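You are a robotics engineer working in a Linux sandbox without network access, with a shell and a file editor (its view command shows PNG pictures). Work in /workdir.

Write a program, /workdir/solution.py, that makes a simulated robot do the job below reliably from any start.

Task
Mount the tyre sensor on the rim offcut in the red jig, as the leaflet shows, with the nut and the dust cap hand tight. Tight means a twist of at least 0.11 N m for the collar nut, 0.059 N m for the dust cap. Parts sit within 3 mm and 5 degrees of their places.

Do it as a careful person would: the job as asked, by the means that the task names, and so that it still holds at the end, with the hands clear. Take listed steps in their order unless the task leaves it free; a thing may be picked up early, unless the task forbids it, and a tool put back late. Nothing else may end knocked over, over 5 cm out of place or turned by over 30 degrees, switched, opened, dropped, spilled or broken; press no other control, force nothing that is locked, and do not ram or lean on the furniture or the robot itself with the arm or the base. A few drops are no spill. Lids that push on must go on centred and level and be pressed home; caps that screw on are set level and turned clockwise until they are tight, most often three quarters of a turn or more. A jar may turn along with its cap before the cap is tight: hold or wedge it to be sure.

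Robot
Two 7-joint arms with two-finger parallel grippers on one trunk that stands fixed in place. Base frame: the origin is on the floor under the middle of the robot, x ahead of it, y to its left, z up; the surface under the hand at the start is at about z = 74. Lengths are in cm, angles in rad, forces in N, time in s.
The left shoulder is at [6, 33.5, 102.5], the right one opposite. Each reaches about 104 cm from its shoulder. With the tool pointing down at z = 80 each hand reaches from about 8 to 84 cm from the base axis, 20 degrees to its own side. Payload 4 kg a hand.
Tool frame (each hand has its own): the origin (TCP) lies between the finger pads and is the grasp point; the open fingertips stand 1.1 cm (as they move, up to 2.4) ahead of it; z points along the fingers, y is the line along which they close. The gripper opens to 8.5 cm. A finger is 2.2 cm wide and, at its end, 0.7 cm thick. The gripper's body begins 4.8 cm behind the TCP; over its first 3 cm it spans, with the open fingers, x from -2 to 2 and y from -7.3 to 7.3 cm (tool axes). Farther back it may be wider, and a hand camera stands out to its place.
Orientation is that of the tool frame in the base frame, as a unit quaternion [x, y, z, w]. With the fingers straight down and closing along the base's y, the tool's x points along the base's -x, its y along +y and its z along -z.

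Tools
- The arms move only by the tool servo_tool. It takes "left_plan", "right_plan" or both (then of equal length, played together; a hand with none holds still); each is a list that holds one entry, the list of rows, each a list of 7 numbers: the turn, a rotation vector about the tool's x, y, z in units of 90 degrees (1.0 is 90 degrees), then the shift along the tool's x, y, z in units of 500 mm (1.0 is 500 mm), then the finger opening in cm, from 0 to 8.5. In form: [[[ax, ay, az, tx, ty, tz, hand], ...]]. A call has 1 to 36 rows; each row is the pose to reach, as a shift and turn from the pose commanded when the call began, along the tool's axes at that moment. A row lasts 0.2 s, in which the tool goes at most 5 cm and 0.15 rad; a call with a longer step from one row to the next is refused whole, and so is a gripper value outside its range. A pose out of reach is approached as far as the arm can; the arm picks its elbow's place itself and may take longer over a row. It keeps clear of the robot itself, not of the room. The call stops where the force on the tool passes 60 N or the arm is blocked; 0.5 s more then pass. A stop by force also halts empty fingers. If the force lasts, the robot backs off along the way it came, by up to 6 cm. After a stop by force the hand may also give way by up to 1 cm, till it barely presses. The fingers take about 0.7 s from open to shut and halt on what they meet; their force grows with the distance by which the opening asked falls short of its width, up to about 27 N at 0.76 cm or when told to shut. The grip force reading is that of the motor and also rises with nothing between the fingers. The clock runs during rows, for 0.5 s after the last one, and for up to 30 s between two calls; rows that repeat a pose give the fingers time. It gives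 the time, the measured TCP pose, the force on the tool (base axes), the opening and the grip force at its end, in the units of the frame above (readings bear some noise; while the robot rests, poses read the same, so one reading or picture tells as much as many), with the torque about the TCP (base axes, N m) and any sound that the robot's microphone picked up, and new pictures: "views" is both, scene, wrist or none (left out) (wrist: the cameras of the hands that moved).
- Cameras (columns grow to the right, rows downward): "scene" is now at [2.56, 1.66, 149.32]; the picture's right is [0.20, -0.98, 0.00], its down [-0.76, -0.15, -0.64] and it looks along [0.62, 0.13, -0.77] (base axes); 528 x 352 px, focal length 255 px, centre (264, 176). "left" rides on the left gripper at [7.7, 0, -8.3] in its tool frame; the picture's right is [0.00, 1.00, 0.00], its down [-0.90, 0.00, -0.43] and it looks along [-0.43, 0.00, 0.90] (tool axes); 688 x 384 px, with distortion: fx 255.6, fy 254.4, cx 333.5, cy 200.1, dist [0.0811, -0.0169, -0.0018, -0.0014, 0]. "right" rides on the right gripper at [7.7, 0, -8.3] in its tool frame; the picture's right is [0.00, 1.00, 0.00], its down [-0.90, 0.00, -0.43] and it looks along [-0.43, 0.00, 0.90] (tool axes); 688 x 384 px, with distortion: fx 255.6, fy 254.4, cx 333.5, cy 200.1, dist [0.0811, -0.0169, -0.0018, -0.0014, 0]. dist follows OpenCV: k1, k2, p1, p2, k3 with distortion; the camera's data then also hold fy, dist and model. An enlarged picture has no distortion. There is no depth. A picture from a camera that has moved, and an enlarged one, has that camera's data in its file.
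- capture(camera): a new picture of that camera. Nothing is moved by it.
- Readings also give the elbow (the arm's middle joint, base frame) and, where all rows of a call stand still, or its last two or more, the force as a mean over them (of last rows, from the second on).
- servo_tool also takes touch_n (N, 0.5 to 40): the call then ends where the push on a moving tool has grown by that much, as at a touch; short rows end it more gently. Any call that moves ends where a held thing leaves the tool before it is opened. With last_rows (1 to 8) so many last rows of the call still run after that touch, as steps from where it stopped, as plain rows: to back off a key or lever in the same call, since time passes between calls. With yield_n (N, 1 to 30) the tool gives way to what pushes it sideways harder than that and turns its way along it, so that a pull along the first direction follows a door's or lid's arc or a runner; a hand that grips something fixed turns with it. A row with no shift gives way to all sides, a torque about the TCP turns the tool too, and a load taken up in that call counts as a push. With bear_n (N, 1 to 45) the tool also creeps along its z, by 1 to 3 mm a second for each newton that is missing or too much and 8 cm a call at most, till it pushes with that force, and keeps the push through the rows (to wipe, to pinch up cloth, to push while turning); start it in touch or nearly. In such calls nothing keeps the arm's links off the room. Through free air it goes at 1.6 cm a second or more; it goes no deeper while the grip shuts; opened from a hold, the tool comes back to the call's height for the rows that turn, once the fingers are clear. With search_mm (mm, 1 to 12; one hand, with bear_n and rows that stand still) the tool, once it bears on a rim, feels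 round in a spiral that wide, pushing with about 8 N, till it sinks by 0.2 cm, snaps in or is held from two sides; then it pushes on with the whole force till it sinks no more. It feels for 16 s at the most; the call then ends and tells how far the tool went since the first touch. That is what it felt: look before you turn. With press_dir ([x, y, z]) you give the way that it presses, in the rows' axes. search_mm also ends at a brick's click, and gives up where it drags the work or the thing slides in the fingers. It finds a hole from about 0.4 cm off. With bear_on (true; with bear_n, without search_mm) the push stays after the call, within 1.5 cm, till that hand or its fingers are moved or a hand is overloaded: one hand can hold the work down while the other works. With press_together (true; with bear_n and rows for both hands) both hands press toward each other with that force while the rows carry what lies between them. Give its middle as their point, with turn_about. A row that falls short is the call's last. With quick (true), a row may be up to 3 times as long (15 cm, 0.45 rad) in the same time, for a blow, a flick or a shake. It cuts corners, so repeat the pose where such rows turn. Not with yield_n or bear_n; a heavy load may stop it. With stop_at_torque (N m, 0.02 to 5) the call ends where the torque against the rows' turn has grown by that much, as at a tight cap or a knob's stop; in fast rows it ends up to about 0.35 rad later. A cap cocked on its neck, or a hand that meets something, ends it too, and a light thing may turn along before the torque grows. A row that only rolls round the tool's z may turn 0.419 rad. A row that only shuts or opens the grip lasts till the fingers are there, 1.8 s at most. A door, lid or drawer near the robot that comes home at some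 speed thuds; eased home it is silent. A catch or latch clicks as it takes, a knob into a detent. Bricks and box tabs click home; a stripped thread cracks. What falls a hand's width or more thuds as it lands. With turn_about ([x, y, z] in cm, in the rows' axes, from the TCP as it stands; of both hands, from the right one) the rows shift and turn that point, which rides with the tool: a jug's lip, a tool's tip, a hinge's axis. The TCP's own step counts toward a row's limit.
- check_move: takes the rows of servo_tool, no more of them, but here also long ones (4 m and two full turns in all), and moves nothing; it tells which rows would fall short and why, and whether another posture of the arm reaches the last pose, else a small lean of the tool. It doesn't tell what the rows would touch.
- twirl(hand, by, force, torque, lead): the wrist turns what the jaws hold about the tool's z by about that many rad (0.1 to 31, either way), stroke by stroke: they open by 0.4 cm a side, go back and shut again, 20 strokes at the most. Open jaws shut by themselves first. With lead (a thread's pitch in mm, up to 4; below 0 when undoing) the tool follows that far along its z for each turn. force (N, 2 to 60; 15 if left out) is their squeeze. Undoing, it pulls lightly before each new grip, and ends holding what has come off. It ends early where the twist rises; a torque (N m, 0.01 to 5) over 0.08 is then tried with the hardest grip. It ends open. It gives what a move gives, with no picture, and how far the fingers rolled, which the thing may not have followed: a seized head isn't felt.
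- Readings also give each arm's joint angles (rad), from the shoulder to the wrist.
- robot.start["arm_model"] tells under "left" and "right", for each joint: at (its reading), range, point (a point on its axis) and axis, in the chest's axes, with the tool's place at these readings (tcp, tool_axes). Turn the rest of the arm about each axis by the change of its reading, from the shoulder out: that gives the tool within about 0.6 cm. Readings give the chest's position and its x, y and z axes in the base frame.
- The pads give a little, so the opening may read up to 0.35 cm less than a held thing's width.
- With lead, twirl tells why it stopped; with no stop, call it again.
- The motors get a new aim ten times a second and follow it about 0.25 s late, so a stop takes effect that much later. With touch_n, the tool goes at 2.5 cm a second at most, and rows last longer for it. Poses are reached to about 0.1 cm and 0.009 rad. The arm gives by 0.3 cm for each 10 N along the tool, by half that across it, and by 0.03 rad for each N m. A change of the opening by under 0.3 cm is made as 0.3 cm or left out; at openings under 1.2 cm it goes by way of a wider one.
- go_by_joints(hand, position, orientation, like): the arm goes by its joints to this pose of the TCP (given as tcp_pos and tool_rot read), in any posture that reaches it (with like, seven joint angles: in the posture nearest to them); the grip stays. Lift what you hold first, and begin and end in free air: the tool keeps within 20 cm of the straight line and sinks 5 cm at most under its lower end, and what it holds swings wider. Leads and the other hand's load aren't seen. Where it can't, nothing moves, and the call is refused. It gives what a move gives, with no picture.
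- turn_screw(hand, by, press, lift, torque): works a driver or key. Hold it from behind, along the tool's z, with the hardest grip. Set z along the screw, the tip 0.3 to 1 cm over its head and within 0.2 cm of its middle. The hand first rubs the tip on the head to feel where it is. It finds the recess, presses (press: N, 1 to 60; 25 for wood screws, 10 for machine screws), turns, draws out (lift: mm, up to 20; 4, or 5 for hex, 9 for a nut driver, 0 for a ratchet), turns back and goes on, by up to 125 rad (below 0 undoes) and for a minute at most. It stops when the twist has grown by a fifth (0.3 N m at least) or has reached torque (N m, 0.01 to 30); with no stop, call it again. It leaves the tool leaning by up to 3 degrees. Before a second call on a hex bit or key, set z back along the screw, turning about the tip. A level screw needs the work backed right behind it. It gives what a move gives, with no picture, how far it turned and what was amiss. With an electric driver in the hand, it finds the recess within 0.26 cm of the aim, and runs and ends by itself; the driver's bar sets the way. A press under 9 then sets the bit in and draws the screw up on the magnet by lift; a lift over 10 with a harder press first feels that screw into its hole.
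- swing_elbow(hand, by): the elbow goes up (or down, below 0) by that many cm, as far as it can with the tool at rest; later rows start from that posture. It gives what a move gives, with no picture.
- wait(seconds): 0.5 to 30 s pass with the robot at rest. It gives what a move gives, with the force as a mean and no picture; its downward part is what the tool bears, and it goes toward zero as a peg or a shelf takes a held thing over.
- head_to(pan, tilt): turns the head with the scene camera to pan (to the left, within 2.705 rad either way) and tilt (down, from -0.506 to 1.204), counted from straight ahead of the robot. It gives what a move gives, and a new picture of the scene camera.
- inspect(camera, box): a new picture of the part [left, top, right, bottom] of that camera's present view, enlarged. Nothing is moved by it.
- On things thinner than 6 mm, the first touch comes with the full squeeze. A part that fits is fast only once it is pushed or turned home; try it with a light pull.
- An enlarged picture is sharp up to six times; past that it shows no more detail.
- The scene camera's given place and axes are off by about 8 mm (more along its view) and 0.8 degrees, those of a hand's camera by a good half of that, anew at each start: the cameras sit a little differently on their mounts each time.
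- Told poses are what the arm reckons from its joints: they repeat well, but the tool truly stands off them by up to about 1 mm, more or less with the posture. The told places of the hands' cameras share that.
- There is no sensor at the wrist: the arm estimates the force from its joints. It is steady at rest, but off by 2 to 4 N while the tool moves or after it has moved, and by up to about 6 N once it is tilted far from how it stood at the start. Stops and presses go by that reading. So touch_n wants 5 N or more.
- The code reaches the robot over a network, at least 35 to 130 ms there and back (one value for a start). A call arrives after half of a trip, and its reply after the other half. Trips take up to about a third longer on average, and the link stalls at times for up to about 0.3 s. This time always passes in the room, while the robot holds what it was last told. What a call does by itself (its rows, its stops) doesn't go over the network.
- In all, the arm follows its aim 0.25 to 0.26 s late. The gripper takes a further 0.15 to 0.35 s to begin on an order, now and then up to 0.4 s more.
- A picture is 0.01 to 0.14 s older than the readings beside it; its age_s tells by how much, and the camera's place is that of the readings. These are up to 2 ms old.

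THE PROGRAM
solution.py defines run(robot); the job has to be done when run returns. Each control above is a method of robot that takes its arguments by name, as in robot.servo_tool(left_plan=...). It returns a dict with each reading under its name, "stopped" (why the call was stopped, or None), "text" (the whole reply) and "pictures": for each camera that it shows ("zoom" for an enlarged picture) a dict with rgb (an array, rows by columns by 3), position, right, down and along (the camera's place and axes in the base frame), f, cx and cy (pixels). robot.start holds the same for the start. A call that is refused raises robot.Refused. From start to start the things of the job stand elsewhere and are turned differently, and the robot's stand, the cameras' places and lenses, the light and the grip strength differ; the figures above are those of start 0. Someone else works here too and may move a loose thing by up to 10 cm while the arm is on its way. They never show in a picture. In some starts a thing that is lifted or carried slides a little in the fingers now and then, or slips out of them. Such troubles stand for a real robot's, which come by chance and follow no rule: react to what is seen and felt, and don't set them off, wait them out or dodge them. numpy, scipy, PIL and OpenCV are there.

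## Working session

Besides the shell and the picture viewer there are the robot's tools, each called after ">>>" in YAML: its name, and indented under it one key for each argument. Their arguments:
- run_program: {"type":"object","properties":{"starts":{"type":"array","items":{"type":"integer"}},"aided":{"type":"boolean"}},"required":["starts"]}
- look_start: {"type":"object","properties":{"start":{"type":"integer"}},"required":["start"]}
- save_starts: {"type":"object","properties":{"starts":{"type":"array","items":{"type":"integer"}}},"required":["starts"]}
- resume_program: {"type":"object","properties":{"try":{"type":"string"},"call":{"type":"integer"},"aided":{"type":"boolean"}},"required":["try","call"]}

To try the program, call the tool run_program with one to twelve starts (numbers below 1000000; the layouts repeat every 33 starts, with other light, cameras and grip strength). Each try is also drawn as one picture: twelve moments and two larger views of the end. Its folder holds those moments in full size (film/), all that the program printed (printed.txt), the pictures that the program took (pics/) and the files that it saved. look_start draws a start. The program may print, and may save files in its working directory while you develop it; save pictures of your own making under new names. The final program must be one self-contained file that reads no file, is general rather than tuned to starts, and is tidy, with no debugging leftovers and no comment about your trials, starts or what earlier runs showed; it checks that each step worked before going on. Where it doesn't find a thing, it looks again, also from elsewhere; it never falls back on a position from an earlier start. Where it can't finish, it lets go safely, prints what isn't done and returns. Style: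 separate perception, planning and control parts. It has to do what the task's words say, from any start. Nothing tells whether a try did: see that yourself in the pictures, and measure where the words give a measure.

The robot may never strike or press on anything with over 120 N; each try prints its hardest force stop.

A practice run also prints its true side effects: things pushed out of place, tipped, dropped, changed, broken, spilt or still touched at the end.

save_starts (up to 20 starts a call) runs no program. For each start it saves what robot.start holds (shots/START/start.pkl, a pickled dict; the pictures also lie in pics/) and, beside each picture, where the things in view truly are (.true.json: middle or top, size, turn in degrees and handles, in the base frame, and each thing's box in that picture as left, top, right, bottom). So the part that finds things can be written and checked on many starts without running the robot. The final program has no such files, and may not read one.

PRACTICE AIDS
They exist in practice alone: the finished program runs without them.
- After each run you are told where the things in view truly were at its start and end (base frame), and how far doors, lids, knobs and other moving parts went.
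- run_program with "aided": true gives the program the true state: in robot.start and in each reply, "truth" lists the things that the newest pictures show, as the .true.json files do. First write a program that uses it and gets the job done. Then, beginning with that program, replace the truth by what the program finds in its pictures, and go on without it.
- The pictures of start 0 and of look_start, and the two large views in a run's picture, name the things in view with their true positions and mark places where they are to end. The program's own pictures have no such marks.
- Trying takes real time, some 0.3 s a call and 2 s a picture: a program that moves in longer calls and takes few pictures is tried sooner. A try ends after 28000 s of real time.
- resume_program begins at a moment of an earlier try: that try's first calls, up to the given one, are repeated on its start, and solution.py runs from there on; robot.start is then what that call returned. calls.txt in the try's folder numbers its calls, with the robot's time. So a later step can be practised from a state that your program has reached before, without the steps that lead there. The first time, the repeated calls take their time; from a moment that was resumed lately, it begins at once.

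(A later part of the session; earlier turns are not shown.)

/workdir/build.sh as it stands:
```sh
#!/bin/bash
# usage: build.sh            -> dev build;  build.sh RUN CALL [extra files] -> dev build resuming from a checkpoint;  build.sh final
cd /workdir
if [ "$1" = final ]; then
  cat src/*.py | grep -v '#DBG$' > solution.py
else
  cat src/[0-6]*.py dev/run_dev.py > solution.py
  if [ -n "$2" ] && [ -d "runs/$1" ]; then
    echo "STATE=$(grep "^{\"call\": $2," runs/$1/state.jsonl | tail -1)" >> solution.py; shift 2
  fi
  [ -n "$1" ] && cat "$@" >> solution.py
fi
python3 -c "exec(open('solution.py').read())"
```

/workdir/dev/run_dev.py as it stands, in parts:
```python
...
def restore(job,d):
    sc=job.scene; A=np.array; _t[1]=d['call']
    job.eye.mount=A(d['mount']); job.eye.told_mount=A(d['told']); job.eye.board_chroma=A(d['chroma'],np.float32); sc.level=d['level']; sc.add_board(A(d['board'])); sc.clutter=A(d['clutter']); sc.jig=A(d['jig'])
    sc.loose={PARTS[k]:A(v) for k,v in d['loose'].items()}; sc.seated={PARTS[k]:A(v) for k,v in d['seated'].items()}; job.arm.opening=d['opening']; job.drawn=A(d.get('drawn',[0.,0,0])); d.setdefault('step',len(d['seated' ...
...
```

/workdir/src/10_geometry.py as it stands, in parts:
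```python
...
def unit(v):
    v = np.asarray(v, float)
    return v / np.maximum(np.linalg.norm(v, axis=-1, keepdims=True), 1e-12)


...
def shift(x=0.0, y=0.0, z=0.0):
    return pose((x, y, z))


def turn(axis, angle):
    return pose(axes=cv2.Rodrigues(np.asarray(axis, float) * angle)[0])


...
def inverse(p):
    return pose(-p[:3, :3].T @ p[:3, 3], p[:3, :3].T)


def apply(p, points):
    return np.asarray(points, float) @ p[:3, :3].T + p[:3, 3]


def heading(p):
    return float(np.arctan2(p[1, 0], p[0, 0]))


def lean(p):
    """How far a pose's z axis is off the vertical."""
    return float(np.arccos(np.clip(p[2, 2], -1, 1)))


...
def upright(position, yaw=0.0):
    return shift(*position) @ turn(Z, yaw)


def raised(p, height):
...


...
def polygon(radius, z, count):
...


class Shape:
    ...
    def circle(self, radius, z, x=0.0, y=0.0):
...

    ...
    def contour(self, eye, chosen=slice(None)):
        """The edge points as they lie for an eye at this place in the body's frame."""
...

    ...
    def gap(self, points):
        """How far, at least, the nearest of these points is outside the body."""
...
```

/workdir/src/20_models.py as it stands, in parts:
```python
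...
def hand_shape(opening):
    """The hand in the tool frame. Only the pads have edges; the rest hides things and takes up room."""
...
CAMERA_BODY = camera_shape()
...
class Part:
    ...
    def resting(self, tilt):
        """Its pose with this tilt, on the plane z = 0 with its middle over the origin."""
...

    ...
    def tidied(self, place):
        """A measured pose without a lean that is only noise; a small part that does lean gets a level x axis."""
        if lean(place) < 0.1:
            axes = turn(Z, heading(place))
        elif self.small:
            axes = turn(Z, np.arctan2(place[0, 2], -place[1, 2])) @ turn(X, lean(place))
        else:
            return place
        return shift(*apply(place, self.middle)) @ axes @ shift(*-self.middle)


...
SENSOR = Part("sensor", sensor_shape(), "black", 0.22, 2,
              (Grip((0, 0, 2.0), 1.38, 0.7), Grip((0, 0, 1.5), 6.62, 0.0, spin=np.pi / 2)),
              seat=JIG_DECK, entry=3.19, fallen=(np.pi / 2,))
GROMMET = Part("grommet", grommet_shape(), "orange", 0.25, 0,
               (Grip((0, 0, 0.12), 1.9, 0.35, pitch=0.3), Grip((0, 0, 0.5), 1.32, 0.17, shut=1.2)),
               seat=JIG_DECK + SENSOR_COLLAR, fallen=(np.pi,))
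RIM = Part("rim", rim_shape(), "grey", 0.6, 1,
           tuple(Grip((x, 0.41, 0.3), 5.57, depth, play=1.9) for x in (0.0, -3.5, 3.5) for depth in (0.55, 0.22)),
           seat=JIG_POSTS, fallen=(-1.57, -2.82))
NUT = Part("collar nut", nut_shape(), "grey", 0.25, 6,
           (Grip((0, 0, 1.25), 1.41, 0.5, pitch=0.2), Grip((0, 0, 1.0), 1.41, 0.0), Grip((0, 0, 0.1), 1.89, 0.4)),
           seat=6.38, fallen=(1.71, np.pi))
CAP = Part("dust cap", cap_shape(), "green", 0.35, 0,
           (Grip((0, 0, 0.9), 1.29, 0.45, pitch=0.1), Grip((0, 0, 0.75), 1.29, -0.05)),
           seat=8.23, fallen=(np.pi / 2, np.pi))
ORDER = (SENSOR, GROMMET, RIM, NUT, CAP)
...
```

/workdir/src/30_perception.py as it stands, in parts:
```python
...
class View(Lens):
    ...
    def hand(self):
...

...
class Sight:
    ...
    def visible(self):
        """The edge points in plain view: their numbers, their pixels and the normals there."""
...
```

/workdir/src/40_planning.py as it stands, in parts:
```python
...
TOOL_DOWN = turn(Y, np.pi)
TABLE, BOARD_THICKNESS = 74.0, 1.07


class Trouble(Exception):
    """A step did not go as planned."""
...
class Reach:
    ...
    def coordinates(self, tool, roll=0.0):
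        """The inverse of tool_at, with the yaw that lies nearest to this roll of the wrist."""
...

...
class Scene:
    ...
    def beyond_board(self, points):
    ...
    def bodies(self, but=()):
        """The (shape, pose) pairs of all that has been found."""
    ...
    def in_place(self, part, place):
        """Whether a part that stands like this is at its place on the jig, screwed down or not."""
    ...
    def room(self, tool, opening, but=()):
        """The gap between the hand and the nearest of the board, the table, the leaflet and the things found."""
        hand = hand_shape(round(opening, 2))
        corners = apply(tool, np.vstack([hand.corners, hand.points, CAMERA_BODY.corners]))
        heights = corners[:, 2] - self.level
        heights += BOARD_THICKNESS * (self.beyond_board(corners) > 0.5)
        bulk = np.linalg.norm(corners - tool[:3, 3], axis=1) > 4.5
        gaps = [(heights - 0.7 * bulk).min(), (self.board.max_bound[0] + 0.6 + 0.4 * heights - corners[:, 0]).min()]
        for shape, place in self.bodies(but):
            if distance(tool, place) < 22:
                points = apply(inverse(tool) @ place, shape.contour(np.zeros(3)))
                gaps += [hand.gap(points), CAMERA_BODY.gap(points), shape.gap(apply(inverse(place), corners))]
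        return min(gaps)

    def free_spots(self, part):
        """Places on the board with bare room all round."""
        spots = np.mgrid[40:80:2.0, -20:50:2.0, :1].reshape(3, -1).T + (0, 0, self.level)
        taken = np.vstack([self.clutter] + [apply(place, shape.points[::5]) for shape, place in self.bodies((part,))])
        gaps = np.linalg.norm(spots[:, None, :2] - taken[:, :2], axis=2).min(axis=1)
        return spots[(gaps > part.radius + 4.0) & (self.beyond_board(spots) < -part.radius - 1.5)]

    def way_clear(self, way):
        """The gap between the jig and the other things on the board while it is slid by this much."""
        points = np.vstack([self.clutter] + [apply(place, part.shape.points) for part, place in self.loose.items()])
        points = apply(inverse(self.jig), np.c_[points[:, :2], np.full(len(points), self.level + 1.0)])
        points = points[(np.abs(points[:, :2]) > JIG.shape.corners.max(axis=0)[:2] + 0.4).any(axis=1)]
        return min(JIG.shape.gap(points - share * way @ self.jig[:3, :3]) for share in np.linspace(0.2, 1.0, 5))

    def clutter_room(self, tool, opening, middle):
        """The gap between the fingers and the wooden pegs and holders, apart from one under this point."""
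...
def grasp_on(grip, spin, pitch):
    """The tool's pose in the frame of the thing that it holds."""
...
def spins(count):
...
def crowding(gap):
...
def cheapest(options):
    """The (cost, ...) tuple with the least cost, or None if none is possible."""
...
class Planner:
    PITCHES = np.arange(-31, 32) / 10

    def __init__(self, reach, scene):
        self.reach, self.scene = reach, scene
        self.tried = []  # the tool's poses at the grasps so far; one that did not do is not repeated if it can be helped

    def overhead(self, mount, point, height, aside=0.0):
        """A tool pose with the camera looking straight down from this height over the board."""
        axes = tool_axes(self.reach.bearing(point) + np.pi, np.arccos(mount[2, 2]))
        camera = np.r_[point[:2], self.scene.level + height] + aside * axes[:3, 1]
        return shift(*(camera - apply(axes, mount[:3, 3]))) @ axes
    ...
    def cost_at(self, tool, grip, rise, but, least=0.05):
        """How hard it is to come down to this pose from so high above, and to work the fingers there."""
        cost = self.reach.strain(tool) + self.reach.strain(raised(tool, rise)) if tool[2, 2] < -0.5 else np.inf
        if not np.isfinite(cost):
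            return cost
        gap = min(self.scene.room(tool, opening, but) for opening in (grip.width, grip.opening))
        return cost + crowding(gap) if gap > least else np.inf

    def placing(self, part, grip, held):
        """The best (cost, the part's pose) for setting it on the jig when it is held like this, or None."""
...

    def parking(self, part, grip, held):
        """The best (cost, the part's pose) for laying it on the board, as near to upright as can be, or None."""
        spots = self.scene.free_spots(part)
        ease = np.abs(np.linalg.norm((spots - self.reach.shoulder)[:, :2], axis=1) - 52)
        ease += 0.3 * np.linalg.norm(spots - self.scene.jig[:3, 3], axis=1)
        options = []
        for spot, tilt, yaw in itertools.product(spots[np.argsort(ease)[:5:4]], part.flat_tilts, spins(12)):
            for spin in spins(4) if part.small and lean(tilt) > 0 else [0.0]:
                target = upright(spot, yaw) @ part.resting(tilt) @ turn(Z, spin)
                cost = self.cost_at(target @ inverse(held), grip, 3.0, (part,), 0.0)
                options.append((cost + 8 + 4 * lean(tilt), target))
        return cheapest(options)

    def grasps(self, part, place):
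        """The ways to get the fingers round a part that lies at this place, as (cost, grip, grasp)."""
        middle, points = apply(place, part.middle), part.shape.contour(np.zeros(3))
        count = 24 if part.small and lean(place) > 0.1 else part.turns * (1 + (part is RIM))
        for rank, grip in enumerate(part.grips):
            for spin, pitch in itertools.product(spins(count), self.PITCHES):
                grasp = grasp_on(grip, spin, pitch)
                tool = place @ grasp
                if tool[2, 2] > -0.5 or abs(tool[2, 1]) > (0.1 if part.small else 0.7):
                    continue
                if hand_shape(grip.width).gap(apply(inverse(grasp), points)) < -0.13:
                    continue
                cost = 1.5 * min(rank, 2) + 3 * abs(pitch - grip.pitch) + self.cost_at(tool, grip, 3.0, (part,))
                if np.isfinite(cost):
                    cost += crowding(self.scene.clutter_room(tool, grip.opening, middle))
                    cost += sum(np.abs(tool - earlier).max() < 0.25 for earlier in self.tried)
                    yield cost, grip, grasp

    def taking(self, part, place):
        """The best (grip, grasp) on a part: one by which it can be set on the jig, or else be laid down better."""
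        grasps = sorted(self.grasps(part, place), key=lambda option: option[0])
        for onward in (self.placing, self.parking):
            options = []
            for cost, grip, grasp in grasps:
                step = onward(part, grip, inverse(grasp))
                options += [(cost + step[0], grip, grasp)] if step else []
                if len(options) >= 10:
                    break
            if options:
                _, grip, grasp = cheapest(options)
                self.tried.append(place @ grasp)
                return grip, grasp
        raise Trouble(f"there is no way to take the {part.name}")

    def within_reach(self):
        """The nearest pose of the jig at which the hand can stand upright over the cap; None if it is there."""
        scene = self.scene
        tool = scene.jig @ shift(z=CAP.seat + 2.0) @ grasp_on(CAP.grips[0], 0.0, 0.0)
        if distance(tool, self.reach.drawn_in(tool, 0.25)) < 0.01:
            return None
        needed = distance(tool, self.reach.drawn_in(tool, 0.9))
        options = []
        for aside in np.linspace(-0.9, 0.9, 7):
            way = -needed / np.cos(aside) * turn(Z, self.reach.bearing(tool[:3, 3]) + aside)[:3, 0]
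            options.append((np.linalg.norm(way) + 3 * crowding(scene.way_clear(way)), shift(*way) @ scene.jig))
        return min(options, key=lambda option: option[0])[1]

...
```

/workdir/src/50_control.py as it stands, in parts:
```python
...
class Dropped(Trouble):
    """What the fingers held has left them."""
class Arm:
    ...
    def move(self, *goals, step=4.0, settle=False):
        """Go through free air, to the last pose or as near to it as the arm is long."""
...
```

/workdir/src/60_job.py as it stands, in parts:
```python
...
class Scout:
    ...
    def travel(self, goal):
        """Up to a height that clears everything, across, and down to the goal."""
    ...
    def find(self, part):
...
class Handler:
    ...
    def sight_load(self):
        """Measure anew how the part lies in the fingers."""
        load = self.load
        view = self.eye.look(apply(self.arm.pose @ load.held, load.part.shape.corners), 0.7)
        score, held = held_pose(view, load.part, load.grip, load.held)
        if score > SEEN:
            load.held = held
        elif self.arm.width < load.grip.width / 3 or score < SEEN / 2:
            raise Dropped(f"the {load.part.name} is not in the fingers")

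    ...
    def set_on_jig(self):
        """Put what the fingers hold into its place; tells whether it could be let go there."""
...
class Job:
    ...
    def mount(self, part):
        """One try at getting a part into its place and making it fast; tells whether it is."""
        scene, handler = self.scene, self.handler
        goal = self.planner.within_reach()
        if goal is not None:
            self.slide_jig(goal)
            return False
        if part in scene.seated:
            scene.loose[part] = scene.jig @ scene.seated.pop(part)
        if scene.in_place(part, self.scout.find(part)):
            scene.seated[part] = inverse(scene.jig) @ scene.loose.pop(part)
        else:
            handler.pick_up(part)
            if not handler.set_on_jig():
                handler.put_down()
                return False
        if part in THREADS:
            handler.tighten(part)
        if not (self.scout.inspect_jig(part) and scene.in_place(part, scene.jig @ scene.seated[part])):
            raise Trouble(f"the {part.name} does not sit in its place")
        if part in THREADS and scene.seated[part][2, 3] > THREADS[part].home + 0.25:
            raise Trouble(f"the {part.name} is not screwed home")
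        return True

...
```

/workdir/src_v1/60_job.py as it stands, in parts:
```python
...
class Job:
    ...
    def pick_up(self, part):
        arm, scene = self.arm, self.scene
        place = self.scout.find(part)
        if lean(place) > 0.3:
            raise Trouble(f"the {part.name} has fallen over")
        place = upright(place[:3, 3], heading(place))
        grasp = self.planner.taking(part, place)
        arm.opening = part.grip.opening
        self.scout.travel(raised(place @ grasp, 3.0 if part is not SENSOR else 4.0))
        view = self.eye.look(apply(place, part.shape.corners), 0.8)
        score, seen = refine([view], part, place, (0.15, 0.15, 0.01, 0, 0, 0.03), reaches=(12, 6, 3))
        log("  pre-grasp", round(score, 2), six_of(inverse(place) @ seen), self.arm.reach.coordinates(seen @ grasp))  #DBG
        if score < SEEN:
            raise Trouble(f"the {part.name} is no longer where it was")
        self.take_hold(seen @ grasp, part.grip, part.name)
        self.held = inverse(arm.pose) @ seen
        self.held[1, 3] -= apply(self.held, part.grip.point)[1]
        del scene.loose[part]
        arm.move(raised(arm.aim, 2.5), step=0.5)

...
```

```bash
cd /workdir; sed -i 's/        elif self.arm.width < load.grip.width \/ 3 or score < SEEN \/ 2:/        elif self.arm.width < load.grip.width \/ 3:/' src/60_job.py; ./build.sh
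cat > dev/h.py <<'EOF'
# offline harness: restore a Job from a checkpoint
import glob,json,os,sys,time,pickle
import numpy as np, cv2
np.set_printoptions(precision=2,suppress=True,linewidth=200)
for f in sorted(glob.glob('/workdir/src/[0-6]*.py'))+['/workdir/dev/run_dev.py']: exec(open(f).read())
def log(*a): print(*a)
def picture(f):
    p=json.load(open(f[:-4]+'.json')); p['rgb']=cv2.imread(f)[...,::-1].copy(); return p
class FakeRobot:
    def __init__(s,n): s.start=pickle.load(open(f'/workdir/shots/{n%33}/start.pkl','rb'))
def states(run): return [json.loads(l) for l in open(f'/workdir/runs/{run}/state.jsonl')]
def job_at(run,k):
    job=Job(FakeRobot(int(run.split('start')[1]))); restore(job,states(run)[k]); return job
def tile(ims,cols,out='/workdir/pics/m.png'):
    h=max(i.shape[0] for i in ims); w=max(i.shape[1] for i in ims)
    M=np.zeros((h*((len(ims)+cols-1)//cols),w*cols,3),np.uint8)
    for k,i in enumerate(ims): M[k//cols*h:k//cols*h+i.shape[0],k%cols*w:k%cols*w+i.shape[1]]=i
    cv2.imwrite(out,M)
def draw(sights,scale=1.0,gamma=0.7):
    view=sights[0].view
    im=np.clip(255*(view.rgb[...,::-1]/255.)**gamma,0,255).astype(np.uint8)
    im=cv2.resize(im,None,fx=scale,fy=scale,interpolation=cv2.INTER_CUBIC)
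    for t in sights:
        for p in t.visible()[1]: cv2.circle(im,tuple(int(round(16*((a+.5)*scale-.5))) for a in p),12,(0,255,255),-1,cv2.LINE_AA,4)
    return im
EOF
cat > dev/p1.py <<'EOF'
exec(open('/workdir/dev/h.py').read())
for run in ('033_start5','033_start12','033_start2'):
    done=set()
    for k,d in enumerate(states(run)):
        job=job_at(run,k); part=ORDER[len(d['seated'])]
        if part in done or part not in job.scene.loose: continue
        done.add(part)
        pl=job.scene.loose[part]; z={SENSOR:0,GROMMET:.82,RIM:.82,NUT:.45,CAP:0}[part]
        pl=upright((*pl[:2,3],job.scene.level+z),heading(pl)); t=time.time()
        grip,grasp=job.planner.taking(part,pl)
        c=job.planner.placing(part,grip,inverse(grasp))
        print(run,part.name,part.grips.index(grip),job.arm.reach.coordinates(pl@grasp),c and round(c[0],2),round(time.time()-t,1))
EOF
python3 dev/p1.py
```

```text
033_start5 sensor 0 [65.19 34.28 78.89  0.    0.    1.58] 0.02 0.3
033_start5 grommet 0 [72.85 -1.8  78.08 -0.21 -0.21  2.36] 0.89 3.6
033_start5 rim 0 [76.29 36.39 77.71  0.    0.    1.58] 0.02 0.4
033_start5 collar nut 0 [67.91 -8.89 78.76 -0.17 -0.1   2.09] 0.8 2.3
033_start5 dust cap 0 [52.57 -0.47 78.04 -0.07 -0.07  2.36] 0.95 7.8
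033_start12 sensor 0 [64.99 19.06 78.86  0.    0.    1.58] 0.21 0.5
033_start12 grommet 0 [ 72.73 -16.96  77.97  -0.28  -0.28   2.36] 1.06 2.2
033_start12 rim 0 [76.08 21.51 77.65 -0.2  -0.    1.58] 0.31 0.5
033_start12 collar nut 0 [ 65.06 -23.01  78.52  -0.08  -0.49   2.98] 0.81 1.2
033_start12 dust cap 0 [62.5   9.21 78.   -0.05 -0.09  2.62] 0.83 7.7
033_start2 sensor 0 [59.94 29.25 78.8   0.   -0.    1.57] 0.22 0.4
033_start2 grommet 0 [67.82 -6.73 77.99 -0.21 -0.21  2.36] 1.09 2.8
033_start2 rim 0 [71.   31.49 77.62  0.    0.    1.58] 0.27 1.2
033_start2 collar nut 0 [ 62.95 -13.9   78.66  -0.18  -0.1    2.07] 0.79 2.1
033_start2 dust cap 0 [56.11  3.22 77.95 -0.07 -0.07  2.36] 0.86 8.4
```

```bash
cd /workdir; python3 - <<'EOF'
p='src/40_planning.py'; s=open(p).read()
a=s.index('    def grasps('); b=s.index('    def taking(')
s=s[:a]+'''    def grasps(self, part, place):
        """The ways to get the fingers round a part that lies at this place, as (cost, grip, grasp), handy ones first."""
        middle, points = apply(place, part.middle), part.shape.contour(np.zeros(3))
        count = 24 if part.small and lean(place) > 0.1 else part.turns * (1 + (part is RIM))
        ways = [(1.5 * min(rank, 2) + 3 * abs(pitch - grip.pitch), grip, pitch)
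                for rank, grip in enumerate(part.grips) for pitch in self.PITCHES]
        for (cost, grip, pitch), spin in itertools.product(sorted(ways, key=lambda way: way[0]), spins(count)):
            grasp = grasp_on(grip, spin, pitch)
            tool = place @ grasp
            if tool[2, 2] > -0.5 or abs(tool[2, 1]) > (0.1 if part.small else 0.7):
                continue
            if hand_shape(grip.width).gap(apply(inverse(grasp), points)) < -0.13:
                continue
            cost += self.cost_at(tool, grip, 3.0, (part,))
            if np.isfinite(cost):
                cost += crowding(self.scene.clutter_room(tool, grip.opening, middle))
                yield cost + sum(np.abs(tool - earlier).max() < 0.25 for earlier in self.tried), grip, grasp

'''+s[b:]
s=s.replace('sorted(self.grasps(part, place), key','sorted(itertools.islice(self.grasps(part, place), 70), key')
open(p,'w').write(s)
EOF
cat > dev/p2.py <<'EOF'
exec(open('/workdir/dev/h.py').read())
rng=np.random.default_rng(int(sys.argv[1]))
for k,part in zip((0,1,3,4,5),ORDER):
  for tilt in part.flat_tilts:
    for rep in range(2):
        job=job_at('033_start5',k); sc=job.scene; sc.loose.pop(part,None)
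        spots=sc.free_spots(part); spot=spots[rng.integers(len(spots))]
        pl=part.tidied(upright(spot,rng.uniform(0,6.28))@part.resting(tilt)); t=time.time(); out=[]
        for step in range(4):
            try: grip,grasp=job.planner.taking(part,pl)
            except Trouble as e: out.append('FAIL'); break
            c=job.planner.placing(part,grip,inverse(grasp))
            out.append(f'g{part.grips.index(grip)} lean{np.pi-lean(pl@grasp):.2f}')
            if c: out.append(f'placed {c[0]:.1f}'); break
            c=job.planner.parking(part,grip,inverse(grasp)); pl=part.tidied(c[1]); out.append(f'-> {lean(pl):.2f} lean{np.pi-lean(c[1]@grasp):.2f} {pl[:2,3]}')
        print(part.name,round(lean(tilt),2),spot[:2],out,round(time.time()-t,1),flush=True)
EOF
python3 dev/p2.py 0
```

```text
sensor 0.0 [ 78. -14.] ['g0 lean0.90', '-> 0.00 lean0.90 [ 60. -16.]', 'g0 lean0.10', 'placed 0.0'] 0.9
sensor 0.0 [ 76. -16.] ['g0 lean0.90', '-> 0.00 lean0.90 [ 60. -16.]', 'g0 lean0.10', 'placed 0.0'] 1.1
sensor 1.57 [ 58. -16.] ['g1 lean0.47', '-> 1.57 lean0.47 [ 61.8  -19.12]', 'g1 lean0.47', '-> 1.57 lean0.47 [ 61.8  -19.12]', 'g1 lean0.27', '-> 1.57 lean0.27 [ 61.8  -19.12]', 'g1 lean0.47', '-> 1.57 lean0.47 [ 61.8  -19.12]'] 1.7
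sensor 1.57 [ 58. -18.] ['g1 lean0.13', '-> 1.57 lean0.13 [ 58.2  -12.88]', 'g1 lean0.03', '-> 1.57 lean0.03 [ 58.2  -12.88]', 'g1 lean0.03', '-> 1.57 lean0.03 [ 58.2  -12.88]', 'g1 lean0.23', '-> 1.57 lean0.23 [ 58.2  -12.88]'] 2.0
grommet 0.0 [62. 20.] ['g1 lean0.00', 'placed 0.9'] 3.8
grommet 0.0 [ 66. -16.] ['g1 lean0.20', 'placed 0.9'] 1.9
grommet 3.14 [64.  2.] ['g0 lean0.24', '-> 3.14 lean0.24 [56. 22.]', 'g0 lean0.24', '-> 3.14 lean0.24 [56. 18.]', 'g0 lean0.24', '-> 3.14 lean0.24 [56. 18.]', 'g0 lean0.24', '-> 3.14 lean0.24 [56. 18.]'] 28.2
grommet 3.14 [ 78. -12.] ['FAIL'] 0.5Traceback (most recent call last):
  File "/workdir/dev/p2.py", line 7, in <module>
    spots=sc.free_spots(part); spot=spots[rng.integers(len(spots))]
                                          ~~~~~~~~~~~~^^^^^^^^^^^^
  File "numpy/random/_generator.pyx", line 677, in numpy.random._generator.Generator.integers
  File "numpy/random/_bounded_integers.pyx", line 1334, in numpy.random._bounded_integers._rand_int64
ValueError: high <= 0
```

```bash
cd /workdir; python3 - <<'EOF'
p='src/40_planning.py'; s=open(p).read()
a=s.index('    def parking('); b=s.index('    def within_reach(')
s=s[:a]+'''    def parking(self, part, grip, held):
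        """The best (cost, the part's pose) for laying it on the board, as near to upright as can be, or None."""
        spots = np.mgrid[40:80:1.5, -20:50:1.5, :1].reshape(3, -1).T + (0, 0, self.scene.level)
        unease = np.abs(np.linalg.norm((spots - self.reach.shoulder)[:, :2], axis=1) - 52)
        spots = spots[np.argsort(unease + 0.3 * np.linalg.norm(spots - self.scene.jig[:3, 3], axis=1))]
        outline = np.vstack([part.shape.points[::6], apply(inverse(held), hand_shape(grip.opening).points[::12])])
        level_grip = turn(Z, -np.arctan2(held[1, 1], held[1, 0]) if part.small else 0.0)
        bare = self.scene.bare_room(part)
        for tilt in part.flat_tilts:
            options = []
            for yaw, spin in itertools.product(spins(12), spins(1 if part is RIM or lean(tilt) == 0 else 2)):
                rest = turn(Z, yaw) @ part.resting(tilt) @ turn(Z, spin) @ level_grip
                if (rest @ inverse(held))[2, 2] < self.STEEPEST:
                    for spot in spots[bare(spots[:, None] + apply(rest, outline)).min(axis=1) > 2.0][:1]:
                        cost = self.cost_at(shift(*spot) @ rest @ inverse(held), grip, 3.0, (part,), 0.0)
                        options.append((cost + 4 * lean(tilt), shift(*spot) @ rest))
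            if cheapest(options):
                return cheapest(options)
        return None

    def grasps(self, part, place):
        """The ways to get the fingers round a part that lies at this place, as (cost, grip, grasp), handy ones first."""
        middle, points = apply(place, part.middle), part.shape.contour(np.zeros(3))
        count = 4 if part.small and np.sin(lean(place)) > 0.1 else part.turns * (1 + (part is RIM))
        ways = [(1.5 * min(rank, 2) + 3 * abs(pitch - grip.pitch), grip, pitch)
                for rank, grip in enumerate(part.grips) for pitch in self.PITCHES]
        for unease, grip, pitch in sorted(ways, key=lambda way: way[0]):
            options = []
            for grasp in (grasp_on(grip, spin, pitch) for spin in spins(count)):
                tool = place @ grasp
                if tool[2, 2] > self.STEEPEST or hand_shape(grip.width).gap(apply(inverse(grasp), points)) < -0.13:
                    continue
                cost = unease + 3 * abs(tool[2, 1]) + self.cost_at(tool, grip, 3.0, (part,))
                if np.isfinite(cost):
                    cost += crowding(self.scene.clutter_room(tool, grip.opening, middle))
                    options.append((cost + sum(np.abs(tool - other).max() < 0.25 for other in self.tried), grip, grasp))
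            yield from sorted(options, key=lambda option: option[0])[:2]

    def taking(self, part, place):
        """The best (grip, grasp) on a part: one by which it can be set on the jig, or else be laid down better."""
        grasps = list(itertools.islice(self.grasps(part, place), 14))
        for onward in (self.placing, self.parking):
            steps = [onward(part, grip, inverse(grasp)) for _, grip, grasp in grasps]
            best = cheapest((cost + step[0], grip, grasp) for (cost, grip, grasp), step in zip(grasps, steps) if step)
            if best:
                self.tried.append(place @ best[2])
                return best[1:]
        raise Trouble(f"there is no way to take the {part.name}")

'''+s[b:]
a=s.index('    def free_spots('); b=s.index('    def way_clear(')
s=s[:a]+'''    def bare_room(self, part):
        """A function that tells how far points on the board are from its edge and from all on it but this part."""
        grid = np.mgrid[0:120:0.5, -60:80:0.5].transpose(1, 2, 0)
        free = self.beyond_board(grid.reshape(-1, 2)).reshape(grid.shape[:2]) < 1.0

        def cells(points):
            index = np.clip(np.rint((points[..., :2] - grid[0, 0]) / 0.5).astype(int), 0, np.subtract(free.shape, 1))
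            return index[..., 0], index[..., 1]

        free[cells(np.vstack([self.clutter] + [apply(at, shape.points) for shape, at in self.bodies((part,))]))] = False
        free[cells(self.jig[:3, 3] + polygon(4.0, 0.0, 12))] = False
        gaps = 0.5 * cv2.distanceTransform(free.astype(np.uint8), cv2.DIST_L2, 5)
        return lambda points: gaps[cells(points)]

'''+s[b:]
s=s.replace('''        corners = apply(tool, np.vstack([hand.corners, hand.points, CAMERA_BODY.corners]))
''','''        local = np.vstack([hand.corners, hand.points, CAMERA_BODY.corners])
        corners = apply(tool, local)
''').replace('''        bulk = np.linalg.norm(corners - tool[:3, 3], axis=1) > 4.5
''','''        bulk = local[:, 2] < -3.0
''')
s=s.replace('''    PITCHES = np.arange(-31, 32) / 10
''','''    PITCHES = np.arange(-31, 32) / 10
    STEEPEST = -0.5  # the fingers point down by at least this much
''').replace('if tool[2, 2] < -0.5 else np.inf','if tool[2, 2] < self.STEEPEST else np.inf')
open(p,'w').write(s)
p='src/20_models.py'; s=open(p).read()
s=s.replace('''        if lean(place) < 0.1:
            axes = turn(Z, heading(place))
''','''        if np.sin(lean(place)) < 0.1:
            axes = turn(Z, heading(place)) @ turn(X, np.pi * (place[2, 2] < 0))
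''')
open(p,'w').write(s)
EOF
sed -i 's/spots=sc.free_spots(part); spot=spots\[rng.integers(len(spots))\]/spots=np.c_[rng.uniform(52,80,999),rng.uniform(-12,38,999),np.full(999,sc.level)]; spot=spots[sc.bare_room(part)(spots)>part.radius*0.7+1][0]/' dev/p2.py; python3 dev/p1.py | head -5; python3 dev/p2.py 0
```

```text
033_start5 sensor 0 [65.19 34.28 78.89  0.    0.    1.58] 0.02 0.2
033_start5 grommet 0 [72.85 -1.8  78.08 -0.21 -0.21  2.36] 0.89 2.0
033_start5 rim 0 [76.29 36.39 77.71  0.    0.    1.58] 0.02 0.1
033_start5 collar nut 0 [67.91 -8.89 78.76 -0.17 -0.1   2.09] 0.8 1.4
033_start5 dust cap 0 [52.57 -0.47 78.04 -0.07 -0.07  2.36] 0.95 3.1
sensor 0.0 [ 59.55 -11.35] ['g0 lean0.00', 'placed 0.0'] 0.2
sensor 0.0 [79.36  3.03] ['g0 lean0.30', 'placed 0.0'] 0.1
sensor 1.57 [57.36 -7.51] ['g1 lean0.97', '-> 0.00 lean0.60 [56.5 20.5]', 'g0 lean0.00', 'placed 0.0'] 2.4
sensor 1.57 [58.78 -8.73] ['g1 lean0.97', '-> 0.00 lean0.60 [56.5 20.5]', 'g0 lean0.00', 'placed 0.0'] 2.0
grommet 0.0 [73.36  2.58] ['g1 lean0.10', 'placed 0.9'] 2.5
grommet 0.0 [64.88 22.7 ] ['g1 lean0.00', 'placed 0.9'] 4.3
grommet 3.14 [62.06 11.11] ['g0 lean0.14', '-> 3.14 lean0.14 [55. 16.]', 'g0 lean0.24', '-> 3.14 lean0.24 [55. 16.]', 'g0 lean0.24', '-> 3.14 lean0.24 [55. 16.]', 'g0 lean0.24', '-> 3.14 lean0.24 [55. 16.]'] 23.9
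grommet 3.14 [78.15  2.78] ['g0 lean0.24', '-> 3.14 lean0.24 [56.5 20.5]', 'g0 lean0.24', '-> 3.14 lean0.24 [55. 16.]', 'g0 lean0.24', '-> 3.14 lean0.24 [55. 16.]', 'g0 lean0.24', '-> 3.14 lean0.24 [55. 16.]'] 20.4
rim 0.0 [56.25 31.53] ['g1 lean0.00', 'placed 0.0'] 0.3
rim 0.0 [79.21 21.4 ] ['g3 lean0.00', 'placed 0.4'] 0.4
rim 1.57 [57.15 38.  ] ['FAIL'] 0.0
rim 1.57 [60.35 22.27] ['FAIL'] 0.0
rim 2.82 [ 77.31 -10.79] ['FAIL'] 0.1
rim 2.82 [65.19 22.88] ['g0 lean0.35', '-> 2.82 lean0.35 [59.53 23.55]', 'g0 lean0.54', '-> 2.82 lean0.54 [59.53 23.55]', 'g0 lean0.54', '-> 2.82 lean0.54 [59.5  22.06]', 'g0 lean0.71', '-> 2.82 lean0.71 [59.5  22.06]'] 10.1
collar nut 0.0 [53.87  2.7 ] ['g0 lean0.20', 'placed 0.8'] 2.1
collar nut 0.0 [79.48 30.83] ['g0 lean0.20', 'placed 0.8'] 1.7
collar nut 1.71 [57.63 -8.91] ['g1 lean0.91', '-> 0.00 lean0.80 [56.5 20.5]', 'g0 lean0.20', 'placed 0.8'] 4.8
collar nut 1.71 [71.24 26.37] ['g0 lean0.21', '-> 1.71 lean0.21 [54.2  16.46]', 'g0 lean0.31', '-> 1.71 lean0.31 [54.2  16.46]', 'g0 lean0.11', '-> 1.71 lean0.11 [54.2  16.46]', 'g1 lean0.31', '-> 1.71 lean0.31 [54.2  16.46]'] 10.0
collar nut 3.14 [79.64  7.16] ['g2 lean0.24', '-> 3.14 lean0.24 [56.5 20.5]', 'g2 lean1.04', '-> 1.71 lean0.39 [55.46 15.2 ]', 'g1 lean1.01', '-> 0.00 lean0.70 [55. 16.]', 'g0 lean0.20', 'placed 0.8'] 9.3
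collar nut 3.14 [79.73 14.96] ['g2 lean0.64', '-> 1.71 lean0.79 [57.2  21.54]', 'g1 lean0.71', '-> 0.00 lean1.00 [58. 22.]', 'g0 lean0.20', 'placed 0.8'] 8.1
dust cap 0.0 [54.64  7.79] ['g0 lean0.10', 'placed 1.0'] 2.9
dust cap 0.0 [79.44 10.64] ['g0 lean0.20', 'placed 1.0'] 1.8
dust cap 1.57 [76.7  33.49] ['g1 lean0.97', 'placed 1.0'] 0.2
dust cap 1.57 [76.21 35.28] ['g0 lean0.03', '-> 1.57 lean0.03 [54.32 16.39]', 'g0 lean0.17', '-> 1.57 lean0.17 [54.32 16.39]', 'g1 lean0.27', '-> 1.57 lean0.27 [54.32 16.39]', 'g0 lean0.03', '-> 1.57 lean0.03 [54.32 16.39]'] 8.8
dust cap 3.14 [63.68 -5.63] ['g1 lean0.94', '-> 1.57 lean0.63 [55.39 15.32]', 'g1 lean0.97', 'placed 1.0'] 6.6
dust cap 3.14 [56.81 -8.64] ['g1 lean1.04', '-> 1.57 lean0.53 [55.39 15.32]', 'g1 lean0.97', 'placed 1.0'] 4.3
```

```bash
cd /workdir; python3 - <<'EOF'
p='src/40_planning.py'; s=open(p).read()
s=s.replace('''                        options.append((cost + 4 * lean(tilt), shift(*spot) @ rest))
''','''                        lengthwise = abs(rest[:2, 2] @ unit((spot - self.reach.shoulder)[:2]))
                        options.append((cost + 4 * lean(tilt) + 2 * lengthwise, shift(*spot) @ rest))
''')
s=s.replace('''        for onward in (self.placing, self.parking):''','''        for onward in (self.placing, self.parking) if lean(place) < FALLEN else (self.parking,):''')
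s=s.replace('TABLE, BOARD_THICKNESS = 74.0, 1.07\n','TABLE, BOARD_THICKNESS = 74.0, 1.07\nFALLEN = 0.4  # a part that leans more than this is stood up on the board first\n')
open(p,'w').write(s)
p='src/20_models.py'; s=open(p).read()
s=s.replace('fallen=(-1.57, -2.82)','fallen=(-2.82,)')
open(p,'w').write(s)
p='src/60_job.py'; s=open(p).read()
s=s.replace('''        if scene.in_place(part, self.scout.find(part)):
''','''        place = self.scout.find(part)
        if scene.in_place(part, place):
''').replace('if not handler.set_on_jig():','if lean(place) >= FALLEN or not handler.set_on_jig():')
open(p,'w').write(s)
EOF
python3 dev/p2.py 0 | grep -E "nut 1.71|cap 1.57|sensor 1.57"
cat > dev/drops.py <<'EOF'
# practice only: lets each part fall once near the jig
_dropped=set()
_bring=Handler.bring_over
def _bring2(self,inner):
    load=self.load; part=load.part; arm=self.arm
    if part in _dropped or part.name not in DROP: return _bring(self,inner)
    _dropped.add(part)
    rng=np.random.default_rng(int(abs(self.scene.jig[0,3])*1000)+ORDER.index(part)+SEED)
    r=rng.choice([0.1,0.6,2.0,4.0]); a=rng.uniform(0,6.28); h=rng.uniform(0.7,4.5)
    t=shift(r*np.cos(a),r*np.sin(a),part.entry+h+(1.0 if not part.small else 0)-part.seat)@self.scene.jig@inner@inverse(load.held)@turn(Y,rng.normal()*0.12)
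    log('DROP',part.name,r,round(a,1),round(h,1))
    self.scout.travel(raised(t,3)); arm.move(t); arm.grip(load.grip.opening+1)
    raise Dropped('practice drop')
Handler.bring_over=_bring2
EOF
echo "DROP=['sensor','grommet','rim','collar nut','dust cap']; SEED=0" > dev/x0.py; ./build.sh dev/x0.py dev/drops.py
```

```text
sensor 1.57 [57.36 -7.51] ['g1 lean0.97', '-> 0.00 lean0.60 [56.5 20.5]', 'g0 lean0.00', 'placed 0.0'] 2.3
sensor 1.57 [58.78 -8.73] ['g1 lean0.97', '-> 0.00 lean0.60 [56.5 20.5]', 'g0 lean0.00', 'placed 0.0'] 2.5
collar nut 1.71 [53.87  2.7 ] ['g1 lean0.11', '-> 1.71 lean0.11 [56.04 19.7 ]', 'g1 lean0.91', '-> 0.00 lean0.80 [56.5 20.5]', 'g0 lean0.20', 'placed 0.8'] 7.8
collar nut 1.71 [79.48 30.83] ['g1 lean0.91', '-> 0.00 lean0.80 [56.5 20.5]', 'g0 lean0.20', 'placed 0.8'] 5.2
dust cap 1.57 [54.64  7.79] ['g1 lean0.97', 'placed 1.0'] 2.5
dust cap 1.57 [79.44 10.64] ['FAIL'] 0.0
```

>>> run_program:
  starts: [3,9]

```text
start 3: the program ran to its end; ended at 457 s after 233 calls; force stops 0; side effects: none; picture: runs/038_start3/film.png
truly, at the start (base frame, cm): valve jig middle [64.7, 4.3, 78.3], turned -99.0 degrees; upright tyre sensor middle [64.9, 33.8, 78.7], turned -90.0 degrees; sealing grommet middle [73.0, -2.1, 76.3], turned -90.0 degrees; wheel rim offcut middle [75.8, 35.8, 76.9], turned -90.0 degrees; collar nut middle [70.1, -9.0, 76.0], turned -70.0 degrees; dust cap middle [54.4, -3.2, 75.9], turned 162.0 degrees; blue parts board middle [68.0, 13.9, 75.1], turned -90.0 degrees
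truly, at the end (base frame, cm): valve jig middle [64.7, 4.3, 78.3], turned -99.0 degrees; upright tyre sensor middle [64.7, 4.3, 80.5], turned 82.0 degrees; sealing grommet middle [64.7, 4.3, 80.5], turned 136.0 degrees; wheel rim offcut middle [67.9, 4.0, 79.7], turned -99.0 degrees; collar nut middle [70.1, -9.0, 76.0], turned -70.0 degrees; dust cap middle [54.4, -3.2, 75.9], turned 162.0 degrees; blue parts board middle [68.0, 13.9, 75.1], turned -90.0 degrees; valve mount leaflet middle [94.8, 14.0, 87.3], turned -90.0 degrees
Stopped, as there is no way to take the rim. Not done: fit the rim, tighten the collar nut, tighten the dust cap, put the jig back.

start 9: the program ran to its end; ended at 680 s after 277 calls; force stops 0; side effects: none; picture: runs/038_start9/film.png
truly, at the start (base frame, cm): valve jig middle [61.5, 12.6, 78.3], turned -119.0 degrees; upright tyre sensor middle [60.0, 29.0, 78.7], turned -90.0 degrees; sealing grommet middle [68.0, -7.0, 76.3], turned -90.0 degrees; wheel rim offcut middle [70.9, 31.0, 76.9], turned -90.0 degrees; collar nut middle [63.0, -14.0, 76.4], turned -90.0 degrees; dust cap middle [54.0, 2.4, 75.9], turned -168.0 degrees; blue parts board middle [63.0, 9.0, 75.1], turned -90.0 degrees
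truly, at the end (base frame, cm): valve jig middle [61.5, 12.6, 78.3], turned -119.0 degrees; upright tyre sensor middle [61.5, 12.7, 80.5], turned 61.0 degrees; sealing grommet middle [61.5, 12.7, 80.5], turned 141.0 degrees; wheel rim offcut middle [64.4, 10.7, 79.6], turned -119.0 degrees; collar nut middle [63.0, -14.0, 76.4], turned -90.0 degrees; dust cap middle [54.0, 2.4, 75.9], turned -168.0 degrees; blue parts board middle [63.0, 9.0, 75.1], turned -90.0 degrees; valve mount leaflet middle [89.8, 9.0, 87.3], turned -90.0 degrees
Stopped, as there is no way to take the rim. Not done: fit the rim, tighten the collar nut, tighten the dust cap, put the jig back.
```

```bash
cd /workdir; cat > dev/lg.sh <<'EOF'
#!/bin/bash
# brief log
grep -vE "held |slack|lowered|calib|survey|CHECKPOINT|inspect jig|  jig |check sensor|pre-grasp" /workdir/runs/$1/log.txt | cut -c1-${2:-170}
EOF
chmod +x dev/lg.sh; dev/lg.sh 038_start3 | head -42; echo; dev/lg.sh 038_start9 | head -50
```

```text
  1 STEP move the right arm aside None
 21 STEP find the jig None
 26   flat sensor [(185, 0.77, array([64.943, 33.884,  0.051, -0.006, -0.008,  1.561]))]
 26 taking sensor 0 [64.911 33.879 75.192  0.     0.     1.561] [64.911 33.879 78.941  0.    -0.     1.561]
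 31   gripped 1.48 [-0.017 -0.025 -0.029 -0.001  0.001  0.003] [-1.1 -1.   2. ]
 32 placing sensor 0.11 [64.733  4.364 80.719 -0.001  0.002  1.416]
 32 DROP sensor 2.0 0.9 4.3
 35 TROUBLE practice drop 3.77 [66.    5.93 87.34]
 41   flat sensor []
 41   leaning sensor []
 43 candidate sensor 0.53 [73.614 -0.61  76.019  1.44  -0.773 -0.751]
 47   flat sensor [(88, 0.56, array([73.156,  0.033,  2.043,  1.627, -0.86 , -0.509]))]
 47   leaning sensor [(197, 0.76, array([73.003,  0.004,  2.599,  1.588, -1.052, -0.338])), (196, 0.76, array([73.003,  0.005,  2.599,  1.588, -1.052, -0.337]))]
 48 taking sensor 1 [73.003  0.004 77.741  1.588 -1.052 -0.338] [72.047 -0.235 78.855 -0.425  0.057  3.722]
 52   gripped 6.71 [ 0.021  0.051  0.049  0.    -0.002  0.002] [-2.7  0.  -0.1]
 53 parking sensor [58.    15.4   75.892  0.     2.221  2.221] [57.999 15.886 77.25   0.631 -0.001  1.569]
 66   flat sensor [(182, 0.73, array([57.859, 15.295,  0.661, -0.01 , -2.186, -2.238]))]
 67 taking sensor 1 [57.859 15.295 75.803 -0.01  -2.186 -2.238] [57.862 18.102 76.993 -0.847  0.006  1.581]
 72   gripped 6.71 [ 0.089 -0.06  -0.078  0.007  0.003 -0.001] [-0.2  0.9  5.4]
 73 parking sensor [56.5   19.    75.142  0.     0.    -1.047] [57.582 19.61  77.978 -0.342  0.608  3.663]
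 86   flat sensor [(222, 0.76, array([56.614, 19.044,  0.003,  0.001, -0.004,  2.079]))]
 86 taking sensor 0 [56.611 19.03  75.144  0.     0.     2.079] [56.611 19.03  78.893  0.     0.     2.079]
 90   gripped 1.43 [ 0.057  0.03  -0.018  0.001  0.002  0.004] [-1.7  1.2  1.4]
 91 placing sensor 0.11 [64.683  4.262 80.708 -0.002 -0.001  1.414]
100   part above its seat by 0.0 [ 0.045 -0.026]
108 STEP fit the sensor None
112   flat grommet [(179, 0.85, array([73.013, -2.114,  0.777,  0.015,  0.028,  0.   ]))]
113 taking grommet 0 [73.023 -2.119 75.919  0.     0.     0.   ] [72.587 -1.683 78.032 -0.212 -0.212  2.357]
117   gripped 1.87 [-0.017 -0.052  0.029 -0.     0.004 -0.   ] [-1.3 -1.3  0.2]
118 placing grommet 0.98 [64.825  4.944 82.222 -0.301  0.046  1.418]
118 DROP grommet 0.6 3.6 3.5
121 TROUBLE practice drop 4.29 [64.32  4.68 89.7 ]
127   flat grommet [(0, 0.0, array([63.594,  1.615, -0.951,  0.   ,  0.   ,  0.   ]))]
127   leaning grommet [(24, 0.52, array([65.541,  5.235,  3.129,  1.075,  0.948,  1.194])), (23, 0.54, array([66.378,  5.392,  2.064,  1.179, -1.399, -1.288]))]
128 TROUBLE there is no way to take the grommet 5.28 [58.89  0.14 89.94]
134   flat grommet [(0, 0.0, array([65.619,  7.002, -0.671,  0.   ,  0.   ,  0.   ]))]
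134   leaning grommet [(11, 0.48, array([64.875,  4.375,  5.983,  1.379, -1.999, -0.968])), (0, 0.0, array([65.619,  7.002, -0.671,  0.   ,  0.   ,  0.   ]))]
142 candidate grommet 0.93 [58.82   5.091 75.515 -3.141 -0.    -0.   ]
146   flat grommet [(182, 0.85, array([58.888,  5.084,  0.016, -0.003, -0.007, -0.   ]))]
147 taking grommet 1 [58.886  5.085 75.157  0.     0.    -0.   ] [58.886  5.085 77.936  0.     0.     2.88 ]
151   gripped 1.25 [-0.017 -0.007 -0.003  0.     0.     0.001] [-0.7  0.6  0. ]
152 placing grommet 0.86 [64.772  4.363 82.924  0.    -0.     2.465]

  1 STEP move the right arm aside None
 21 STEP find the jig None
 26   flat sensor [(227, 0.81, array([60.002, 29.139,  0.108, -0.005, -0.003,  1.57 ]))]
 26 taking sensor 0 [59.982 29.144 75.162  0.     0.     1.57 ] [59.982 29.144 78.911  0.    -0.     1.57 ]
 31   gripped 1.48 [-0.015  0.011 -0.032  0.001  0.001  0.006] [-0.1 -0.3  3.7]
 32 placing sensor 0.23 [61.527 12.725 80.635 -0.002 -0.001  1.066]
 32 DROP sensor 4.0 5.6 0.7
 35 TROUBLE practice drop 3.83 [64.63 10.13 83.76]
 42   flat sensor [(117, 0.64, array([71.429, 12.037,  0.76 ,  1.197, -1.227, -1.216]))]
 42   leaning sensor [(117, 0.64, array([71.429, 12.037,  0.76 ,  1.197, -1.227, -1.216])), (68, 0.54, array([71.446, 12.004,  0.782,  1.363, -1.129, -1.305]))]
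 43 taking sensor 1 [71.429 12.037 75.814  1.197 -1.227 -1.216] [69.63  12.082 77.529 -0.01  -0.172  3.124]
 47   gripped 6.67 [-0.025  0.046 -0.039  0.001 -0.002 -0.001] [0.6 0.3 5.4]
 48 parking sensor [53.5   19.9   75.804  0.     2.221  2.221] [53.498 21.728 77.558 -0.169 -0.001  1.572]
 61   flat sensor [(69, 0.54, array([53.492, 20.007,  0.758, -0.027,  2.223,  2.206]))]
 61   leaning sensor [(71, 0.54, array([53.493, 20.059,  0.601, -1.508, -0.032, -0.033])), (70, 0.54, array([53.494, 20.007,  0.754, -0.032,  2.219,  2.207]))]
 62 taking sensor 1 [53.493 20.059 75.655 -1.508 -0.032 -0.033] [53.434 22.553 77.179 -0.608 -0.035  4.697]
 65 TROUBLE the sensor is no longer where it was 8.09 [53.41 22.59 81.11]
 72   flat sensor [(63, 0.53, array([53.481, 20.003,  0.792, -0.009,  2.22 ,  2.217]))]
 72   leaning sensor [(65, 0.53, array([53.486, 20.063,  0.643, -0.051,  2.123,  2.27 ])), (64, 0.53, array([53.481, 20.003,  0.793, -0.015,  2.219,  2.215]))]
 73 taking sensor 1 [53.486 20.063 75.697 -0.051  2.123  2.27 ] [53.423 22.689 77.126 -0.704 -0.038  4.693]
 76 TROUBLE the sensor is no longer where it was 8.03 [53.41 22.67 81.1 ]
 83   flat sensor [(72, 0.54, array([53.492, 19.985,  0.742, -0.027,  2.225,  2.206]))]
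 83   leaning sensor [(72, 0.54, array([53.493, 19.985,  0.742, -0.028,  2.224,  2.205])), (72, 0.54, array([53.492, 19.985,  0.742, -0.027,  2.225,  2.206]))]
 84 taking sensor 1 [53.493 19.985 75.796 -0.028  2.224  2.205] [53.454 22.829 76.895 -0.879 -0.02   1.568]
 89   gripped 6.73 [ 0.124  0.045 -0.153 -0.     0.001 -0.003] [-1.4  1.5  3.7]
 90 parking sensor [53.5   23.5   75.054  0.     0.    -1.047] [54.641 24.159 77.926 -0.35   0.605  3.669]
104   flat sensor []
104   leaning sensor []
110   flat sensor []
110   leaning sensor []
112 candidate sensor 0.47 [43.536 27.68  75.684  1.488  0.597  0.678]
116   flat sensor [(167, 0.7, array([43.547, 28.16 ,  0.292,  1.542,  0.353,  0.734]))]
116 taking sensor 1 [43.547 28.16  75.346  1.542  0.353  0.734] [44.799 26.095 76.858  0.552  0.181  2.334]
120   gripped 6.73 [ 0.019 -0.034 -0.074 -0.002  0.004 -0.001] [-0.5 -1.5  3.1]
121 parking sensor [53.5   19.    75.054  0.     0.     0.   ] [53.504 20.52  77.552 -1.004  0.003  1.57 ]
134   flat sensor [(247, 0.79, array([53.58 , 19.112,  0.073,  0.001, -0.003,  0.008]))]
135 taking sensor 0 [53.569 19.107 75.127  0.     0.     0.008] [53.569 19.107 78.875 -0.     0.     3.149]
139   gripped 1.45 [-0.02   0.026 -0.016  0.006  0.    -0.001] [-0.2  0.1  3.6]
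140 placing sensor 0.23 [61.528 12.754 80.619 -0.003 -0.005  1.074]
150   part above its seat by 0.08 [-0.015 -0.013]
158 STEP fit the sensor None
162   flat grommet [(192, 0.87, array([68.058, -6.85 ,  0.823, -0.005, -0.007, -0.   ]))]
162 taking grommet 0 [68.056 -6.848 75.877  0.     0.     0.   ] [67.62  -6.412 77.99  -0.212 -0.212  2.356]
166   gripped 1.33 [ 0.046  0.057 -0.074 -0.001  0.003 -0.   ] [-0.9 -0.1  4.2]
166 TROUBLE the fingers did not close on the grommet 1.33 [67.59 -6.46 78.07]
172   flat grommet [(188, 0.86, array([68.056, -6.772,  0.84 ,  0.004, -0.003,  0.   ]))]
172 taking grommet 0 [68.055 -6.774 75.894  0.     0.     0.   ] [67.46  -6.614 78.007 -0.078 -0.29   2.88 ]
176   gripped 1.83 [-0.013 -0.035  0.01   0.001 -0.     0.   ] [ 0.4 -0.2  4.1]
177 placing grommet 1.11 [61.811 13.35  82.154 -0.264  0.143  1.072]
177 DROP grommet 0.1 0.5 1.5
```

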